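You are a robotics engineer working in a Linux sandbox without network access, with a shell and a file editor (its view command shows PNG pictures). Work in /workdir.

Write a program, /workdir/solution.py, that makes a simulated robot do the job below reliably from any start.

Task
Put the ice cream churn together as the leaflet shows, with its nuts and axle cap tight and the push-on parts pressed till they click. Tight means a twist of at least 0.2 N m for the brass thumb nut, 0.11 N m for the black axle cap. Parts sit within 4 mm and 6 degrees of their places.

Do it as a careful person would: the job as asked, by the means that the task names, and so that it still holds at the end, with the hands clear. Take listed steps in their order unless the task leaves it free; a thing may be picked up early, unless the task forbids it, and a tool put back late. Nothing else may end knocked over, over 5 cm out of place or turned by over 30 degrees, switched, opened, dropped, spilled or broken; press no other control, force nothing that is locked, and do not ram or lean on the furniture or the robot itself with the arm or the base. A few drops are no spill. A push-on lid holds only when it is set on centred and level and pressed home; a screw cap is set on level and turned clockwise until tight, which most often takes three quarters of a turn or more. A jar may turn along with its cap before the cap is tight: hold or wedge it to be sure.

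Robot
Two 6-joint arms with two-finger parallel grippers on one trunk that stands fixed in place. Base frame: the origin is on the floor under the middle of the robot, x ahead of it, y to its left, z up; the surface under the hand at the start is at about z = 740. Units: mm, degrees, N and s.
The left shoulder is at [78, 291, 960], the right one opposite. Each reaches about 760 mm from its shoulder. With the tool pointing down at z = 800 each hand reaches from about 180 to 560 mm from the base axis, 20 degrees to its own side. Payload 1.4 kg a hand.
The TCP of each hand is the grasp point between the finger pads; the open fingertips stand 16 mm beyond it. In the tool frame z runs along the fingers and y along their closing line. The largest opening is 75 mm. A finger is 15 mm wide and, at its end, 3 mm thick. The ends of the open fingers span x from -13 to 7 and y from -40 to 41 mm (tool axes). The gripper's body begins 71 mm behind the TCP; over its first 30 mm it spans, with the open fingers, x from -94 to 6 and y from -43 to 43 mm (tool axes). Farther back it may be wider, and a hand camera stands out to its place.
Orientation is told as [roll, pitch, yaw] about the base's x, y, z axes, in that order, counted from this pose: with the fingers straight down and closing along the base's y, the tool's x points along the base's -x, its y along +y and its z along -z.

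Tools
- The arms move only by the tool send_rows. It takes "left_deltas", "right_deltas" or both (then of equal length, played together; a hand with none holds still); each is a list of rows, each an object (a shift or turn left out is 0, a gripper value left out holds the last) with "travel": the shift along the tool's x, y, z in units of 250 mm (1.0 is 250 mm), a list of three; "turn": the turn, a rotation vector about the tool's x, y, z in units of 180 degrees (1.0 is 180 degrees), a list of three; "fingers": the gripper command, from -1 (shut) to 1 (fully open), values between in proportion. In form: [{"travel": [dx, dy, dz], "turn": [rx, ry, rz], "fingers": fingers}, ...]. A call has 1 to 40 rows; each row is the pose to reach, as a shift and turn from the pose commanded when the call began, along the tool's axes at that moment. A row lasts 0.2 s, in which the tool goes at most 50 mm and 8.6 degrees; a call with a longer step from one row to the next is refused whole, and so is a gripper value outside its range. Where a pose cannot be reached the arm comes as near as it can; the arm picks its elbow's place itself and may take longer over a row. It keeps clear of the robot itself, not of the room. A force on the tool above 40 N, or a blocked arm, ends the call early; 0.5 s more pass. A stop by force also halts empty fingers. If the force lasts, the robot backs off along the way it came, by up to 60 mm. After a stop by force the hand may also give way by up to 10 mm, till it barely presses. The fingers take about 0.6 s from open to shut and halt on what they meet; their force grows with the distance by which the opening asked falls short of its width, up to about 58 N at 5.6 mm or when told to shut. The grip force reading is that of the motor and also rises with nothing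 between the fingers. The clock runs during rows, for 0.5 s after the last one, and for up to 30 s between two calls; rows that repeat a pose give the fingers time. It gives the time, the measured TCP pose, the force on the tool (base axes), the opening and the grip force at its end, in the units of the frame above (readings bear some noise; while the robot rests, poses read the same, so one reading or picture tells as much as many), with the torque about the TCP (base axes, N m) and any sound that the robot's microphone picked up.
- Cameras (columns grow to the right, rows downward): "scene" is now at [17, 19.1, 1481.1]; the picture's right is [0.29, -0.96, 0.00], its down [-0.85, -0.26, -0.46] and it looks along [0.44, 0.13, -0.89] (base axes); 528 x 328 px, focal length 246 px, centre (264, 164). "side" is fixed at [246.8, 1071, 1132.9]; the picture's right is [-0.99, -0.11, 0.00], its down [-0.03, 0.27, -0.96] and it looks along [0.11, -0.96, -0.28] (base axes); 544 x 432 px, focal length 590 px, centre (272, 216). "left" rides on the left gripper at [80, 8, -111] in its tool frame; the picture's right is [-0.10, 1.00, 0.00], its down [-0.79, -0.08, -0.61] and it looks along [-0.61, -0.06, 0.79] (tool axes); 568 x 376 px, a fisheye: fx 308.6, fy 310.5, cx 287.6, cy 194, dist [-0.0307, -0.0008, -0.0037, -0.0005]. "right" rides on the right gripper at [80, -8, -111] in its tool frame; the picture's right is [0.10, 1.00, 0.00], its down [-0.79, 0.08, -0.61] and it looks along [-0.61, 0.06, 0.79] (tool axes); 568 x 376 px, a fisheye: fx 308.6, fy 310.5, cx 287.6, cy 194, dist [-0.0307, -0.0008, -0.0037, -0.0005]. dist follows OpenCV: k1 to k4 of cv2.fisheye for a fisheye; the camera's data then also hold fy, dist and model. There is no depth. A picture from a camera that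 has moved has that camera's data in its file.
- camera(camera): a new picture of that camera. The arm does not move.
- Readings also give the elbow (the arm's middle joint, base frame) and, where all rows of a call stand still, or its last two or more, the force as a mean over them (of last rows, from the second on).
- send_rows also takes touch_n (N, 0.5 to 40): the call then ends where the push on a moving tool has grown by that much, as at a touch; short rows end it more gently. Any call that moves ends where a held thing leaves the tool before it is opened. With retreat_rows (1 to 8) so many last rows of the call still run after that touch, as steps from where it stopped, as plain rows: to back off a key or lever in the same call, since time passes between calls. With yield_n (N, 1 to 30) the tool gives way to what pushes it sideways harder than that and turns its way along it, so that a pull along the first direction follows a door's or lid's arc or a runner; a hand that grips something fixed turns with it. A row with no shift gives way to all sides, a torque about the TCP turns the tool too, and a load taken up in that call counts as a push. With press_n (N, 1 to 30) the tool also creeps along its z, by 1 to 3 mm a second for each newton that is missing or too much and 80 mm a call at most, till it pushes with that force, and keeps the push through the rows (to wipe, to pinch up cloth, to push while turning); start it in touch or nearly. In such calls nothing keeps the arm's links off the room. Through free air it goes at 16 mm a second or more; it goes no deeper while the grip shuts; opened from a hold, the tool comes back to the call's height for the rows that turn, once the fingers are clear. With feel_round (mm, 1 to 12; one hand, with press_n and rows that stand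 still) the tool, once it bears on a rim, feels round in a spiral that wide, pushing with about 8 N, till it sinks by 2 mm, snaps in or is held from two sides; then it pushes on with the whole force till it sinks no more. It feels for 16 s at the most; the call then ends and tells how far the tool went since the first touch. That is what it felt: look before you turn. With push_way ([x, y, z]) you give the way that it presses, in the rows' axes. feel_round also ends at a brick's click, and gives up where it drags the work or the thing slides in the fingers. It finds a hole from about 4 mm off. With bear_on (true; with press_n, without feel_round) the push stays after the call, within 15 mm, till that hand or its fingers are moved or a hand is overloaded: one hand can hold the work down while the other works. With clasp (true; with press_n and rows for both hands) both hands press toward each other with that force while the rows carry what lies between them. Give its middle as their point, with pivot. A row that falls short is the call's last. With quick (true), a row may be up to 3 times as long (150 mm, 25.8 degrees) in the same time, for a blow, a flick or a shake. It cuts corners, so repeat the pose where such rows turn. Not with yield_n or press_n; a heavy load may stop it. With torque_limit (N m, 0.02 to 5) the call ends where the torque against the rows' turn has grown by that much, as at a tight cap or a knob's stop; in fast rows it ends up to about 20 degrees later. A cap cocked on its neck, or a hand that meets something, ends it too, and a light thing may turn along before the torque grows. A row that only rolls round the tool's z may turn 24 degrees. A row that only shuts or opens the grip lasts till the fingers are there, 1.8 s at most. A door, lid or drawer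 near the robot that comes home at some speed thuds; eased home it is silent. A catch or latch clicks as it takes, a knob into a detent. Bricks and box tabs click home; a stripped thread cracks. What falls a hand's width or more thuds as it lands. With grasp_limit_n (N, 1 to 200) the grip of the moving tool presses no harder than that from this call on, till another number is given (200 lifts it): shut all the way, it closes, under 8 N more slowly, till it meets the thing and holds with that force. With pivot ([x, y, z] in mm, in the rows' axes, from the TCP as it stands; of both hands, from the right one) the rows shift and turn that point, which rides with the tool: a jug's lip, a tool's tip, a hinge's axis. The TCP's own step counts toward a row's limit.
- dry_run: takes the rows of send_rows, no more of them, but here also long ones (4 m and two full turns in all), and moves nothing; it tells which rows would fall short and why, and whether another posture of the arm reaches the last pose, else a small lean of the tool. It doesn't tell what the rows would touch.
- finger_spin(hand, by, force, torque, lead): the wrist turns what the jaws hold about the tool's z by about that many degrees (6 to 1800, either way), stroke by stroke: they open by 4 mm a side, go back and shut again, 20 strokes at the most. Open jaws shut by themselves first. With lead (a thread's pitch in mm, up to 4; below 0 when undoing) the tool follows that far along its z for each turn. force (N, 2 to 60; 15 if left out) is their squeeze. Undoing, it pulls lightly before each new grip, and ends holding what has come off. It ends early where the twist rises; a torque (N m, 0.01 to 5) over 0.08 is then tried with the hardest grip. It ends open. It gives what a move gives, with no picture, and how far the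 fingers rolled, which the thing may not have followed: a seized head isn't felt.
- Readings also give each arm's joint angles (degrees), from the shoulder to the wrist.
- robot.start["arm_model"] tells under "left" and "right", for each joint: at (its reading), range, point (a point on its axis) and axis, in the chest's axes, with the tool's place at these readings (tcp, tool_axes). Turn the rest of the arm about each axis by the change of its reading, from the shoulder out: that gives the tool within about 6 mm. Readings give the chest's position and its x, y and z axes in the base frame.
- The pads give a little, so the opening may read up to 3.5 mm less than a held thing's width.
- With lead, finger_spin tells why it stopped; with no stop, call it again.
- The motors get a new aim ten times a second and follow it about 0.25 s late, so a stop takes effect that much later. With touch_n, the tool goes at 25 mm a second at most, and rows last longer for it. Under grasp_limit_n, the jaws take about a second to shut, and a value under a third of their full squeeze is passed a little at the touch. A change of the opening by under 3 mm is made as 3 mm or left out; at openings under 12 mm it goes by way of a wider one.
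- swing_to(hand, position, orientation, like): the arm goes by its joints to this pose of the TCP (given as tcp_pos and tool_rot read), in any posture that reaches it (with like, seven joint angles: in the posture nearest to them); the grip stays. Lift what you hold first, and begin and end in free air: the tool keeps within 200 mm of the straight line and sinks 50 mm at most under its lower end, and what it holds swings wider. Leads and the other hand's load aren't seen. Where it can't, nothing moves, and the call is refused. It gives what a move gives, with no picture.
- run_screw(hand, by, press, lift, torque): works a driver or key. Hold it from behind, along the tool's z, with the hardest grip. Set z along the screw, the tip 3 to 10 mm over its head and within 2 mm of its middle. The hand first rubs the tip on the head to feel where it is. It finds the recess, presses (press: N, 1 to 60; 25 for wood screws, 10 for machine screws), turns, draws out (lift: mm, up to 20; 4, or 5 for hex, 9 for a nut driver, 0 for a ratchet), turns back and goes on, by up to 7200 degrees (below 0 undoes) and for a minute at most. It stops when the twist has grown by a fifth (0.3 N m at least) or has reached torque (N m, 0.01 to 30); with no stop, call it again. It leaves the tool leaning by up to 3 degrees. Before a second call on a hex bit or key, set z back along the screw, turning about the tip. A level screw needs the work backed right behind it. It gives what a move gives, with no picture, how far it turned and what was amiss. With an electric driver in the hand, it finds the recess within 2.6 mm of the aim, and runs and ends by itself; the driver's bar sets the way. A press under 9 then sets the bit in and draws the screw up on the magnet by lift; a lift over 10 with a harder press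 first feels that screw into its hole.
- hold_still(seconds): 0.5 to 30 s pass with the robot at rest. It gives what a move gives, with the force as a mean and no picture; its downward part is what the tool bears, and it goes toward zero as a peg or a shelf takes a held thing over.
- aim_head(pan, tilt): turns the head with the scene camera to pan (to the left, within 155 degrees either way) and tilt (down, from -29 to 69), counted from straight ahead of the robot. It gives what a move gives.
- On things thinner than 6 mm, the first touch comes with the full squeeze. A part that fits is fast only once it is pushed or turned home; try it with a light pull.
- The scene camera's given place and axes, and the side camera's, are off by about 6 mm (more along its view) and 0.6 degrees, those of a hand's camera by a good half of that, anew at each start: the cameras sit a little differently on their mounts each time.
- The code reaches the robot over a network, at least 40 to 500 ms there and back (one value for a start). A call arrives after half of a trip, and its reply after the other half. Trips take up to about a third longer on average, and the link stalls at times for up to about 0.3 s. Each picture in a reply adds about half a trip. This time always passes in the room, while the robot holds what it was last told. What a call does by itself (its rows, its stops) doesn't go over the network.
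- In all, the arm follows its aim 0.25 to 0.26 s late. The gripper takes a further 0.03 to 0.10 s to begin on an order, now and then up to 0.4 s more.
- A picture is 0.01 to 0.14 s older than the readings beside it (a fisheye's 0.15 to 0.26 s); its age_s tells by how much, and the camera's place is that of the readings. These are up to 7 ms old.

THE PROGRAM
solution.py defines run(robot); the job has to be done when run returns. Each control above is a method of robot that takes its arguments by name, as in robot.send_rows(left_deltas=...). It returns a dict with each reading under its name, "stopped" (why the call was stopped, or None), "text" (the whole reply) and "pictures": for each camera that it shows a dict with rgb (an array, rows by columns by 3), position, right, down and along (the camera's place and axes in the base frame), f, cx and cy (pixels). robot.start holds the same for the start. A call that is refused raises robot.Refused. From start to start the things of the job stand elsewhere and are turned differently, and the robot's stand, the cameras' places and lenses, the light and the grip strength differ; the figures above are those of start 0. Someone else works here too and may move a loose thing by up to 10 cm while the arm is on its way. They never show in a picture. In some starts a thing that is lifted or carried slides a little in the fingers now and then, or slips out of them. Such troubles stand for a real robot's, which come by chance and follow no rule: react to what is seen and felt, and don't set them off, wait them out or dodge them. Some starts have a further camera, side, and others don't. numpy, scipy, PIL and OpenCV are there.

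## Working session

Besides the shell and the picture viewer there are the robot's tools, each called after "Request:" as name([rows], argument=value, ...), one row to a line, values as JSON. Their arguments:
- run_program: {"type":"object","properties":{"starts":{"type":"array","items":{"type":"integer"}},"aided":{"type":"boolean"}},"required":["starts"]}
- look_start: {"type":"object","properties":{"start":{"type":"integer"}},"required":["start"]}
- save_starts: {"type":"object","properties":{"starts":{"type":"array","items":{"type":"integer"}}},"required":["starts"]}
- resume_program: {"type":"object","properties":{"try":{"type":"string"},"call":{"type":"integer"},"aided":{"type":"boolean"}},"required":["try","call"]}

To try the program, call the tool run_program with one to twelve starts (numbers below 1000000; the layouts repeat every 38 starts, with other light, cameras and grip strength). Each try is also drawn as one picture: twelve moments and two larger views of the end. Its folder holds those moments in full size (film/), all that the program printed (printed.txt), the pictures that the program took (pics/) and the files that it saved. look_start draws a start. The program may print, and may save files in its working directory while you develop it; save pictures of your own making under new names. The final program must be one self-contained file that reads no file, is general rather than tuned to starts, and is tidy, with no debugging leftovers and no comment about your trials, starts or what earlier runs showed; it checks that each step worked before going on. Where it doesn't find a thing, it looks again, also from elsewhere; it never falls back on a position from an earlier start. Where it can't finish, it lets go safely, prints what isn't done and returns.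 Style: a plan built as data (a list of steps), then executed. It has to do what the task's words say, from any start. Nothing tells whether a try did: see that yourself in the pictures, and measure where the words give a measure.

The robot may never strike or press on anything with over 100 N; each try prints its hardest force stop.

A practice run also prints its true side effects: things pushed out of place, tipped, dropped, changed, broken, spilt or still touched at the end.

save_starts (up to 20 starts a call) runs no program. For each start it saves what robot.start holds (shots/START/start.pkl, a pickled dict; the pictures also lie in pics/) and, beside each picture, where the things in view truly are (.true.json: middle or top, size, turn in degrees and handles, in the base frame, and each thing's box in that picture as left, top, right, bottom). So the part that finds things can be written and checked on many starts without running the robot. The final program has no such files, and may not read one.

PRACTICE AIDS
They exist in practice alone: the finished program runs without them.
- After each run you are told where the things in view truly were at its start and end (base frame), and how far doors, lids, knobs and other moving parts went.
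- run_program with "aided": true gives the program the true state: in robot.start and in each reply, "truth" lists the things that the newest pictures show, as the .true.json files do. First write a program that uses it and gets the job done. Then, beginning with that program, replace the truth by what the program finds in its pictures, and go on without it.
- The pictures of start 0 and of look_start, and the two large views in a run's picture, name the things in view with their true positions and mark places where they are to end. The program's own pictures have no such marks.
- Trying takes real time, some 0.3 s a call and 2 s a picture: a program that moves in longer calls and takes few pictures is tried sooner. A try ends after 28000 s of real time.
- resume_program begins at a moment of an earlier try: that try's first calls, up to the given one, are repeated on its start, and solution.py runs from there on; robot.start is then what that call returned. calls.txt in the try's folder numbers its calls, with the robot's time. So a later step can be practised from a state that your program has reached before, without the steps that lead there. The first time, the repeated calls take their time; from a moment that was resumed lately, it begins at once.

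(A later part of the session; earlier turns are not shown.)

```bash
cd /workdir && ls && wc -l src/*.py && cat dev/r2.py && cat dev/main.py
```

```text
build.py
dev
mont.py
pics
runs
shots
solution.py
src
src_old1
src_old2
src_old3
src_old4
start0
tools_truth.py
v
   133 src/a_geom.py
   111 src/b_kin.py
   133 src/c_view.py
   204 src/d_shape.py
   163 src/e_fit.py
   280 src/f_find.py
   189 src/g_arm.py
   160 src/h_room.py
    60 src/i_survey.py
   224 src/j_grasp.py
   254 src/k_handle.py
   233 src/l_mount.py
   119 src/m_plan.py
  2263 total
RESUME='/workdir/runs/040_start207/s867.pkl'; LIMIT=2050
def FIX(room,robot):
    for a in room.arms: a.rebase(robot.start); a.fingers=a.opening*2/75-1
    a=room.arms[1]; p=a.held; a.held=p.holder=None; p.step=PLAN[10]; p.pose=PLAN[10].seats(room)[0]@at(z=4); p.hints=[p.pose]; p.mounted=True
    try: Screwing(room,p,PLAN[10]).run()
    except Trouble as t: print(t); p.misses=1
import traceback
_S={}
def log(*a):
    r=_S['robot']
    with open('log.txt','a') as f: print('%4d %5.0f'%(r.n,r.t),*a,file=f)
def tr(kind,near=None):
    w={'can':'cream can','lid':'can lid','large gear':'yellow gear','small gear':'orange gear','crank':'green crank'}.get(kind,kind)
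    L=[t for t in _S['robot'].truth or [] if t['name'].endswith(w)]
    if near is not None: L=sorted(L,key=lambda t:norm(np.array(t['centre'])-near))[:1]
    return ' '.join('T(%d %d %d y%d t%d)'%(*t['centre'],t['yaw'],t['tilt']) for t in L)
def world(th): return th.holder.tool@th.pose if th.holder else th.pose
def desc(th):
    p=world(th); m=apply(p,th.shape.centre)
    return '%s (%.1f %.1f %.1f y%.0f t%.1f m%.2f) %s'%(th.kind,*m,heading(axis(p,0)),angle(axis(p),UP),th.match,tr(th.kind,m))
def odd(r): return [l for l in r['text'].split('\n') if not l.startswith(('left_','right_','time','chest','left joints','right joints','head','camera','picture'))]
class Spy:
    def __init__(s,robot): s.r=robot; s.n=0; s.start=robot.start; s.Refused=robot.Refused; s.truth=robot.start.get('truth'); s.t=0
    def __getattr__(s,k):
        f=getattr(s.r,k)
        def g(**kw):
            r=f(**kw); s.n+=1; s.t=r.get('time',s.t)
            if r.get('truth'): s.truth=r['truth']
            o=[l for l in odd(r) if k!='camera' or 'heard' in l]
            if o: log('      said',str(o)[:200])
            return r
        return g
def wrap_(owner,name,before=None,after=None):
    f=getattr(owner,name) if owner else _G[name]
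    def g(*a,**k):
        if before: before(*a,**k)
        r=f(*a,**k)
        if after: after(r,*a,**k)
        return r
    setattr(owner,name,g) if owner else _G.__setitem__(name,g)
def _gr(g): return 'none' if not g.arm else '%s cost %.1f hold %s tilt %.0f'%(g.arm.name,g.cost,g.hold.point,angle(axis(g.tool),-UP))
def _save(name,room):
    room.calls=_S['robot'].n
    with open('s%d.pkl'%room.calls,'wb') as f: _P(f).dump(room)
    log('==',name,'cpu %.0f'%time.process_time())
wrap_(None,'survey',None,lambda r,room:[log('  ',desc(t)) for t in room.things])
wrap_(None,'carry_out',lambda room,step,part:_save('%d %s'%(PLAN.index(step),step.part),room))
wrap_(None,'recover',lambda room:log(' recover'))
wrap_(None,'plan_move',None,lambda g,room,th,seats,*a:log(' plan',_gr(g),'direct' if g.ends is seats else g.arm and 'relay %s'%origin(g.ends[0])))
wrap_(None,'inspect',None,lambda r,room,arm,th,*a:log(' inspect',desc(th)))
wrap_(None,'inspect_churn',None,lambda r,room,arm:log(' churn %.2f'%_S['lock'],*[desc(t) for t in room.churn if t.kind=='pail' or t is _S.get('part')]))
wrap_(None,'take_hold',None,lambda r,room,th,g,v:log(' hold',desc(th),'lock %.2f'%_S['lock'],'off',apply(inv(g.arm.tool)@th.pose@g.tool,PAD)-PAD,g.arm.opening))
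wrap_(None,'pick',None,lambda r,room,th,g,v:log(' picked',untwist(inv(g.tool@pose(PAD))@inv(inv(g.tool))@th.pose@g.tool@pose(PAD)).round(1),'far %.1f m %.2f'%(th.farther,th.match)))
wrap_(None,'release',lambda room,arm:log(' release',arm.held and desc(arm.held)))
wrap_(None,'better_pail_place',None,lambda r,room:r is None or log(' drag to',origin(r),heading(axis(r,0)).round()))
def _f0(room,th,v): _S['p']=th.pose
def _f1(r,room,th,v):
    d=untwist(inv(_S['p']@th.frame)@th.pose@th.frame)
    if norm(d[:3])>.5 or norm(d[3:])>1.5: log('    follow',d.round(1),'m %.2f'%th.match)
wrap_(None,'follow',_f0,_f1)
def _run0(s): _S['part']=s.part; _save('fit '+s.part.kind,s.room)
wrap_(Fitting,'run',_run0)
wrap_(Fitting,'approach',None,lambda r,s,p:log(' approach',desc(s.part),'drift',untwist(inv(s.arm.calibration.tool(s.arm.q,s.arm.swing))@s.arm.tool).round(1),'q',s.arm.q.round()))
wrap_(Fitting,'entries',lambda s,g:_S.update(gate=s.place(g)))
wrap_(Fitting,'poke',None,lambda r,s,p,*a:log('  poke aim',untwist(inv(_S['gate'])@p)[[0,1,5]].round(1),'got',s.offset(_S['gate']).round(1),'tilt %.1f m %.2f/%.2f'%(angle(axis(world(s.part)),UP),s.part.match,_S['lock']),tr(s.part.kind,origin(p))))
wrap_(Fitting,'lower',None,lambda r,s,p,h:log('  lower',h,s.offset(p).round(1)))
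wrap_(Arm,'bear',None,lambda r,s,f:f!=2.5 and log('   bear',f,origin(world(s.held)).round(1),s.reply[s.name+'_contact_force'],s.opening))
def _st0(s): _S['k']=len(s.twists)
wrap_(Screwing,'stroke',_st0,lambda r,s:log('  stroke',s.part.turned,r,s.arm.opening,' '.join('%d'%(100*t) for t in s.twists[_S['k']:]),tr(s.part.kind,origin(s.seat)),tr('pail')))
wrap_(Screwing,'run',lambda s:log(' screw',s.arm.name,len(s.tools),angle(axis(s.tools[0]),-UP).round()))
wrap_(None,'search',None,lambda r,c,k,*a:log('   search',k,'%.2f'%r.match,r.middle.round(),'lying' if a[1][2,2]<.5 else ''))
wrap_(None,'lock_on',None,lambda r,*a:_S.update(lock=r))
wrap_(None,'survey_again',lambda room,T:log(' survey again'),lambda r,room,T:[log('  ',t in r,desc(t)) for t in T])
wrap_(Fitting,'straighten',lambda s,g:log(' straighten',tr('crank')),lambda r,s,g:log(' straightened',desc(s.part)))
wrap_(None,'calibrate_by_details',None,lambda r,arms,v:_S.update(arms=arms))
wrap_(None,'survey',None,lambda r,room:[log('   cal',a.calibration.errors.round(1)) for a in room.arms])
def _cap(*a):
    if _S['robot'].t>LIMIT or _S.get('troubles',0)>MAXT: raise SystemExit('dev limit')
wrap_(Arm,'look',_cap)
LIMIT,MAXT=3600,12
def _ti(s,*a):
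    Exception.__init__(s,*a); _S['troubles']=_S.get('troubles',0)+1; log('!! trouble',*a,[f.name for f in traceback.extract_stack()[-9:-1] if f.name!='g'])
Trouble.__init__=_ti
MISHAPS=(Trouble,)
_run=run
def run(robot):
    robot=_S['robot']=Spy(robot)
    if RESUME:
        path=RESUME
        def Room_(robot):
            room=restore(path,robot)
            for a in room.arms: a.read(robot.start)
            for t in room.things: t.__dict__.setdefault('home',t.pose)
            if 'FIX' in _G: FIX(room,robot)
            return room
        _G['survey']=lambda room:None; room=Room_(robot); keep=Room
        class Fake:
            def __new__(c,robot): _G['Room']=keep; return room
        _G['Room']=Fake; del PLAN[:len(room.churn)-1]
    try: _run(robot)
    except BaseException: log(traceback.format_exc()); print(traceback.format_exc()[-700:])
    log('END cpu %.0f'%time.process_time())
RESUME=None
```

Request:
resume_program(try="039_start207", call=877, aided=true)

```text
start 207: the program ran to its end; ended at 2099 s after 174 calls; force stops 0; side effects: none; picture: runs/042_start207/film.png
truly, at the start (base frame, mm): wooden churn pail middle [500.0, 61.0, 815.0], turned -142.0 degrees; cream can middle [619.0, 439.0, 798.0], turned -91.0 degrees; white dasher middle [618.0, 319.0, 817.0], turned -91.0 degrees; can lid middle [520.0, 381.0, 759.0], turned -91.0 degrees; green gear bridge middle [394.0, 455.0, 778.0], turned -111.0 degrees; large yellow gear middle [452.0, -150.0, 762.0], turned -91.0 degrees; brass thumb nut middle [385.0, -154.0, 755.0], turned 180.0 degrees; brass thumb nut middle [368.0, -254.0, 755.0], turned 154.0 degrees; small orange gear middle [378.0, -300.0, 753.0], turned -150.0 degrees; clear gear cover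 middle [454.0, -249.0, 757.0], turned -91.0 degrees; green crank middle [532.0, -173.0, 760.0], turned -1.0 degrees; black axle cap middle [510.0, -302.0, 756.0], turned 92.0 degrees; red crank grip middle [594.0, -301.0, 760.0], turned -36.0 degrees; blue gear board middle [476.0, -218.0, 745.0], turned -91.0 degrees; grey can board middle [528.0, 380.0, 747.0], turned -91.0 degrees
truly, at the end (base frame, mm): wooden churn pail middle [395.0, 28.0, 815.0], turned -143.0 degrees; cream can middle [393.0, 28.0, 800.0], turned -125.0 degrees; white dasher middle [392.0, 29.0, 823.0], turned -128.0 degrees; can lid middle [392.0, 28.0, 855.0], turned -138.0 degrees; green gear bridge middle [393.0, 28.0, 895.0], turned 37.0 degrees; large yellow gear middle [423.0, 50.0, 896.0], turned -129.0 degrees; brass thumb nut middle [322.0, -26.0, 885.0], turned 162.0 degrees; brass thumb nut middle [467.0, 82.0, 885.0], turned -118.0 degrees; small orange gear middle [392.0, 29.0, 887.0], turned -121.0 degrees; clear gear cover middle [411.0, 41.0, 888.0], turned 37.0 degrees; green crank middle [438.0, 25.0, 911.0], turned 32.0 degrees; black axle cap middle [427.0, 53.0, 923.0], turned 161.0 degrees; red crank grip middle [596.0, -298.0, 760.0], turned 47.0 degrees; blue gear board middle [476.0, -218.0, 745.0], turned -91.0 degrees; grey can board middle [528.0, 380.0, 747.0], turned -91.0 degrees; churn leaflet middle [823.0, -18.0, 873.0], turned -89.0 degrees
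the cap is not on its peg
out
    Screwing(room, part, step).run()
    ~~~~~~~~~~~~~~~~~~~~~~~~~~~~~~^^
  File "solution.py", line 2356, in g
    r=f(*a,**k)
  File "solution.py", line 2121, in run
    view = align(room, arm, self.step)
  File "solution.py", line 1919, in align
    view, firm = arm.look(), [thing for thing in room.churn if thing.kind in kinds]
                 ~~~~~~~~^^
  File "solution.py", line 2355, in g
    if before: before(*a,**k)
               ~~~~~~^^^^^^^^
  File "solution.py", line 2397, in _cap
    if _S['robot'].t>LIMIT or _S.get('troubles',0)>MAXT: raise SystemExit('dev limit')
                                                         ^^^^^^^^^^^^^^^^^^^^^^^^^^^^^
SystemExit: dev limit
```

```bash
cd /workdir && cat dev/lg.sh; dev/lg.sh 042_207 0 2000 | cut -c1-230
```

```text
#!/bin/bash
# lg.sh RUN_START FROM TO [extra grep -v pattern]
awk -v a=$2 -v b=$3 '$1>=a && $1<=b' /workdir/runs/${1/_/_start}/log.txt | grep -v -E "${4:-search |stroke|bear |lower|  follow}" | sed -e "s/\['.*'persist', /[/" | cut -c1-${W:-175}
 869  1765  screw left 46 15.0
 872  1771 !! trouble the cap is not on its peg ['_run_code', '<module>', 'run', 'Room_', 'FIX', 'run', 'check_start']
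 872  1771  recover
 872  1771  release None
 883  1792  churn 0.38 pail (395.0 28.7 815.3 y37 t0.1 m0.52) T(395 28 815 y-143 t0)
 883  1792 == 0 cap cpu 4
 883  1792  plan left cost 2.6 hold (0, 0, 8) tilt 15 direct
 913  1851  inspect cap (419.9 44.1 924.4 y-144 t2.0 m0.11) T(418 42 923 y43 t42)
 913  1851  survey again
 969  1942    True grip (597.2 -300.8 758.6 y-120 t78.2 m0.56) T(596 -298 760 y47 t88)
 969  1942    True cap (419.4 43.3 923.5 y-144 t3.8 m0.11) T(418 42 923 y43 t42)
 969  1942  plan left cost 2.9 hold (0, 0, 8) tilt 5 direct
 976  1960  inspect cap (419.2 42.9 923.0 y-143 t11.8 m0.29) T(418 42 923 y43 t42)
 976  1960  plan left cost 2.4 hold (0, 0, 8) tilt 15 direct
 984  1980  hold cap (419.4 43.1 922.6 y-143 t11.2 m0.30) T(418 42 923 y42 t42) lock 0.25 off [-0.17  0.42  0.57] 23.5
 986  1983  picked [ 0.  -0.2  0.7  0.8  0.2 -0.4] far -0.9 m 0.23
 986  1983 == fit cap cpu 15
 988  1987  approach cap (424.9 50.2 941.3 y-69 t3.9 m0.28) T(425 49 941 y113 t36) drift [-0.2 -0.3 -0.3  0.1 -0.  -0.1] q [35. 35. 65. 66. 91. -7.]
 998  2005   poke aim [5.8 1.6 0. ] got [ 8.1 -0.9 -0.9  0.3] tilt 3.0 m 0.25/0.48 T(430 54 927 y114 t32)
1007  2024   poke aim [ 0.3 -0.1  0. ] got [-0.  -3.1 -4.8 -0.5] tilt 0.6 m 0.25/0.47 T(425 47 924 y113 t35)
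1007  2024  release cap (425.1 47.5 923.0 y-69 t0.6 m0.25) T(425 47 924 y113 t35)
1010  2030  screw left 46 15.0
1041  2099 Traceback (most recent call last):
1041  2099 END cpu 17
```

```bash
cd /workdir && cat src/l_mount.py src/m_plan.py
```

```text
# ---------------------------------------------------------------- putting parts together

def align(room, arm, step):
    """Measures how the hand, and the part in it, stand to the churn, in a new view that it returns."""
    kinds = {"pail", "bridge", "cover", *(gate.on for gate in step.gates if not gate.swings)}
    view, firm = arm.look(), [thing for thing in room.churn if thing.kind in kinds]
    if arm.held:
        follow(room, arm.held, view)
    if lock_on(view, firm, room.things) < 0.2:
        raise Trouble("the churn is not where it was")
    if step.gates[-1].swings:
        lever = room.mounted(step.gates[-1].on)
        respin([view], [lever], room.things, 24)
        lever.expect(lever.pose, (*FIXED[:5], 4))
        adjust([view], firm + [lever], (3, 2, 1.5), room.things)
    arm.steer_by(view)
    return view


class Fitting:
    """Guides a held part onto the churn."""

    HOVER = 6.0

    def __init__(self, room, arm, step):
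        self.room, self.arm, self.step, self.part, self.clicks = room, arm, step, arm.held, arm.clicks
        self.yaw = rz(step.yaws[easiest(room, arm, step.seats(room), step.rise)])

    @property
    def clicked(self):
        return self.step.click and self.arm.clicks > self.clicks

    def place(self, gate):
        """Where a gate is; all count as turned like the last one."""
        return pose(origin(gate.place(self.room)), self.step.gates[-1].place(self.room)[:3, :3])

    def tool(self, place, height=0.0):
        return place @ at(z=height) @ self.yaw @ inv(self.part.pose)

    def offset(self, place):
        """The part's x, y, z and yaw, counted from a place."""
        return untwist(inv(place) @ self.arm.tool @ self.part.pose @ inv(self.yaw))[[0, 1, 2, 5]]

    def approach(self, seat):
        self.room.go(self.arm, self.arm.joints(self.tool(seat, self.step.rise)), rest=3)
        align(self.room, self.arm, self.step)

    def lower(self, place, height):
        for _ in range(8):
            above = self.offset(place)[2]
            self.arm.slide(self.tool(place, max(height, above - 25)), 0.12)
            if above < height + 25:
                return
        raise Trouble(f"the {self.part.kind} is stuck")

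    def poke(self, place, hover=HOVER):
        """Lowers the part lightly at a place, by the shoulder alone, and measures where it gets to. Where it
        stays high, a firmer push makes sure that it isn't just the shoulder's friction that holds it."""
        arm = self.arm
        shoulder = np.degrees(1 / (norm(origin(place)[:2] - arm.base) - 20))
        if (sunk := hover - self.offset(place)[2]) > hover / 2:
            arm.relax()
            arm.lead(arm.q - sunk * shoulder * Arm.SHOULDER, 0.1)
        arm.settle(self.tool(place), origin(self.part.pose), 0.4, hover * shoulder, tries=5)
        for force, high in (1, -np.inf), (3.5, -3 if self.step.torque else 0.5):
            if (height := self.offset(place)[2]) > high:
                arm.lead(arm.q + (height + hover / 2) * shoulder * Arm.SHOULDER, 0.04,
                         effort=arm.effort(origin(place), -force * UP) * Arm.SHOULDER)
        arm.bear(2.5)
        align(self.room, arm, self.step)

    def entries(self, gate):
        """Pokes about, and yields each place at which the part sinks into the gate. Each poke tells something
        of how far the measurements are out, which is most along the camera's ray."""
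        place, rng = self.place(gate), self.room.rng
        ray, closing = rotate(inv(place) @ self.arm.tool, np.array([self.part.ray, Y]))
        errors = rng.standard_t(4, (3000, 3)) * [0.7, 0.7, 0.3] + rng.standard_t(4, (3000, 1)) * ray * [1, 1, 0]
        pokes, top, drop = [], -np.inf if self.step.torque else 0, min(0.55 * gate.travel, 4)

        def fits(off):
            miss = np.hypot(norm(off[..., :2]), gate.lever * np.radians(off[..., 2]))
            return 0.01 + 0.4 * (1 + np.tanh((gate.play - miss) / 0.7))

        for _ in range(14):
            belief = np.prod([np.ones(len(errors))] + [fit if z < top - drop else 1 - fit for z, fit in pokes], 0)
            aims = -errors[rng.choice(len(errors), 80, p=belief / belief.sum())]
            aim = aims[(fits(aims[:, None] + errors) @ belief).argmax()] * [1, 1, bool(gate.lever)]
            if top == -np.inf:
                aim = 6 * closing * [1, 1, 0]  # A touch beside the hole gives the height of the peg's top.
            self.poke(place @ at(*aim[:2]) @ rz(aim[2]))
            place = self.place(gate)
            x, y, z, yaw = self.offset(place)
            if z < top - drop and np.hypot(x, y) < 7 or self.clicked:
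                yield place @ at(x, y) @ rz(yaw)
                if z < -5:
                    break
                top = z
            if top > -np.inf or np.hypot(x, y) > 3:
                pokes.append((z, np.maximum(fits(aim + errors), fits([x, y, yaw] + errors))))
                top = max(top, z)
        raise Trouble(f"the {self.part.kind} does not go on")

    def push_home(self, seat):
        """Presses the part down, ever harder if it has to click. Tells whether it is home."""
        if self.offset(seat)[2] > 6:
            self.lower(seat, 3)
        if self.step.loose:
            self.poke(at(*self.room.mounted("pail").middle[:2], seat[2, 3]) @ pose(rotation=seat[:3, :3]), 3)
        for force in range(4, 35 if self.step.click else 5 if self.step.loose else 14, 3):
            if not self.clicked:
                self.arm.bear(force)
        if self.step.click:
            return self.clicked
        self.arm.bear(2)
        align(self.room, self.arm, self.step)
        return self.offset(seat)[2] < 3.5

    def straighten(self, gate):
        """Leads what the part was pushed onto back to its own seat, from which it may have swung."""
        arm, base = self.arm, self.room.mounted(gate.on)
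        arm.relax()
        align(self.room, arm, self.step)
        off = apply(base.step.seats(self.room)[0], gate.x * X) - origin(arm.tool @ self.part.pose)
        if norm(off[:2]) > 2:
            arm.settle(at(*off[:2]) @ arm.tool, origin(self.part.pose), 1, tries=4)

    def run(self):
        *first, last = self.step.gates
        self.part.step, self.part.hints = self.step, [self.place(last) @ at(z=-last.travel) @ self.yaw]
        self.approach(self.place(last) @ at(z=-self.step.depth))
        for gate in first:
            self.lower(self.place(gate), self.HOVER + 3)
            next(self.entries(gate))
        self.lower(self.place(last), self.HOVER + 3)
        for place in self.entries(last):
            if self.step.torque or self.push_home(place @ at(z=-self.step.depth)):
                break
        self.part.mounted = True
        if last.swings:
            self.straighten(last)
        release(self.room, self.arm)


class Screwing:
    """Screws a nut or cap down, stroke by stroke: briskly and with a light grip while it runs free,
    then in small steps and with a firm grip."""

    def __init__(self, room, part, step):
        self.room, self.part, self.step, self.hold = room, part, step, HOLDS[part.kind][0]
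        self.seat, self.twists = step.seats(room)[0], [0.05] * 5
        self.arm, self.tools = plan_stroke(room, part, self.seat)

    @property
    def left(self):
        """The degrees that are left to turn, going by the thread."""
        return (self.step.depth - self.step.gates[-1].travel) / self.step.pitch * 360 - self.part.turned

    def load(self, last):
        """The last twists that were felt, beyond the friction of the wrist."""
        return np.array(self.twists[-last:]) - min(np.median(self.twists), 0.08)

    def turn(self, way, press, speed):
        arm = self.arm
        arm.glide(way[1:] + arm.lag(np.sign(np.diff(way, axis=0))) + arm.effort(origin(self.seat), -press * UP), speed)
        self.twists.append(arm.reply[arm.name + "_moment"][2])
        self.part.turned += 3 * (len(way) - 1)

    def grip(self, force):
        self.arm.shut(force)
        if not self.hold.met(self.arm.opening):
            self.part.mounted = self.part.turned > 0
            raise Trouble(f"the fingers missed the {self.part.kind}")

    def stroke(self):
        """Grips and turns once. Tells whether the part is tight."""
        way = self.arm.joints(self.part.pose @ self.tools)
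        done = int(np.clip((self.left - 45) / 3, 0, len(way) - 1)) if self.load(1)[0] < 0.1 else 0
        if done:
            self.grip(20)
            self.turn(way[:done + 1], 3, 2 if self.part.turned else 1)
        if done < len(way) - 1:
            self.grip(self.hold.force)
        while done < len(way) - 1:
            loaded = self.load(4).max() > 0.08
            ahead = done + (1 if loaded else 3)
            self.turn(way[done:ahead + 1], 7 if loaded else 3, 1)
            if done and self.load(2).min() > self.step.torque + 0.08:
                return True
            done = ahead
        return False

    def check_start(self, view):
        """Makes sure that the part sits on its peg and doesn't lie on top, where the fingers would knock it off."""
        part = self.part
        if edge_score([view], part.kind, at(*grid(range(-2, 3), range(-2, 3))) @ part.pose).max() < 0.08:
            part.mounted = False
            part.hints += list(self.step.gates[-1].place(self.room) @ rz(ROUND[::3]) @ at(5))
            raise Trouble(f"the {part.kind} is not on its peg")

    def run(self):
        room, arm, part = self.room, self.arm, self.part
        room.make_way(arm)
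        arm.open(self.hold.width + 14)
        room.go(arm, arm.joints(self.seat @ at(z=30) @ self.tools[0]), rest=3)
        for count in range(round((max(self.left, 0) + 1100) / (3 * len(self.tools)))):
            part.pose = self.seat @ at(z=max(self.left, 0) / 360 * self.step.pitch)
            if count % 5 == 0:
                view = align(room, arm, self.step)
                if not part.turned and part.misses < 3:
                    self.check_start(view)
                arm.slide(part.pose @ self.tools[0], 0.2)
                arm.settle(part.pose @ self.tools[0], PAD, 1, tries=2)
            if self.stroke():
                return release(room, arm)
            arm.relax()
            arm.open(self.hold.width + 14)
            arm.lead(arm.joints(part.pose @ self.tools[::6][::-1]), 2, rest=2)
        raise Trouble(f"the {part.kind} does not get tight")


def check_seat(room, part, step):
    """Looks the churn over and makes sure that the part sits where it should, unless it was felt to."""
    seat = origin(step.seats(room)[0])
    for start in origin(part.pose), seat:
        part.pose = level(pose(start, part.pose[:3, :3]), seat[2])
        inspect_churn(room, room.busy_arm)
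        off = norm(origin(part.pose) - origin(step.seats(room)[0]))
        if step.click or step.torque or off < 3.8 and part.match > GOOD_MATCH:
            return
    part.mounted = False
    raise Trouble(f"the {part.kind} is not on its seat")


# ---------------------------------------------------------------- the plan

@dataclass(frozen=True)
class Gate:
    """The top of a peg or a hole, at `x` and `z` on a mounted part. A part that comes within `play`
    of its middle slides on by `travel`. Where its yaw counts too, that acts on this `lever`."""
    on: str
    x: float
    z: float
    play: float
    travel: float
    lever: float = 0

    @property
    def swings(self):
        return self.on in SPINNING and self.x != 0

    def place(self, room):
        return level(room.mounted(self.on).pose @ at(self.x, 0, self.z))


@dataclass(frozen=True)
class Step:
    """A part comes from `rise` above its seat, passes the gates and sits `depth` below the last one.
    There it may stand `loose` and need centring, have to `click`, or have to be screwed down a thread
    of this `pitch` to a `torque` (N m)."""
    part: str
    gates: list
    depth: float
    rise: float
    yaws: tuple = ROUND
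    loose: bool = False
    click: bool = False
    pitch: float = 0
    torque: float = 0

    def seats(self, room):
        return self.gates[-1].place(room) @ at(z=-self.depth) @ rz(self.yaws)


PLAN = [
    Step("can", [Gate("pail", 0, 18, 2, 8)], depth=8, rise=112, loose=True),
    Step("dasher", [Gate("can", 0, 100, 1.5, 96)], depth=96, rise=108, loose=True),
    Step("lid", [Gate("dasher", 0, 138.6, 1, 42), Gate("can", 0, 100, 1.5, 6)], depth=6, rise=60),
    Step("bridge", [Gate("pail", 0, 150, 1, 20, lever=90)], depth=20, rise=34, yaws=ACROSS),
    Step("nut", [Gate("pail", 90, 150, 0.9, 4.5)], depth=12, rise=25, pitch=1.25, torque=0.2),
    Step("nut", [Gate("pail", -90, 150, 0.9, 4.5)], depth=12, rise=25, pitch=1.25, torque=0.2),
    Step("small gear", [Gate("dasher", 0, 138.6, 0.9, 7)], depth=10.6, rise=23, click=True),
    Step("large gear", [Gate("bridge", 36, 49.6, 0.9, 37)], depth=37.6, rise=50),
    Step("cover", [Gate("bridge", 22, 12, 1.2, 3, lever=40)], depth=4, rise=52, yaws=(0,), click=True),
    Step("crank", [Gate("bridge", 36, 40, 0.9, 9)], depth=12, rise=33, yaws=(-90, -100, -80), click=True),
    Step("cap", [Gate("bridge", 36, 49.6, 0.9, 4.6)], depth=8.6, rise=21, pitch=1, torque=0.11),
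    Step("grip", [Gate("crank", 60, 24, 0.9, 11)], depth=14, rise=26, click=True),
]
ATTEMPTS = 6


def free_hands(room):
    """After a trouble: lifts each hand that was at work, and sets aside what it still holds."""
    for arm in room.arms:
        if part := arm.held:
            arm.relax(rest=10)
        if part and not part.mounted and arm.opening > 1:
            if not part.hold.met(arm.opening):
                part.pose = pose(rotate(inv(arm.tool), -SLIP * UP)) @ part.expected
            lift(room, arm)
            set_aside(room, arm)
        elif norm(arm.q - Arm.PARKED) > 5:
            release(room, arm)
            if part and not part.mounted:
                part.pose = at(*part.middle[:2]) @ resting(part.kind, UPRIGHT)


def recover(room):
    free_hands(room)
    inspect_churn(room, room.busy_arm)


def carry_out(room, step, part):
    if not part.mounted:
        if part.misses < ATTEMPTS / 2:
            draw_near(room)
        fetch(room, part, step)
        Fitting(room, part.holder, step).run()
    if step.torque:
        Screwing(room, part, step).run()
    check_seat(room, part, step)


def persist(room, step):
    """Carries a step out, recovering from troubles and trying again."""
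    part = next(thing for thing in room.things if thing.kind == step.part and not thing.mounted)
    while part.misses < ATTEMPTS:
        try:
            if part.misses:
                recover(room)
            return carry_out(room, step, part)
        except MISHAPS as trouble:
            print(f"{step.part}: {trouble}")
            part.misses += 1
    raise Trouble(f"the {step.part} could not be fitted")


def run(robot):
    room, left = Room(robot), list(PLAN)
    try:
        survey(room)
        while left:
            persist(room, left[0])
            left.pop(0)
        print("The churn is put together.")
    except MISHAPS as trouble:
        print(f"Stopped: {trouble}. Not done: {', '.join(step.part for step in left)}.")
        with contextlib.suppress(*MISHAPS):
            free_hands(room)
    with contextlib.suppress(*MISHAPS):
        room.make_way()
```

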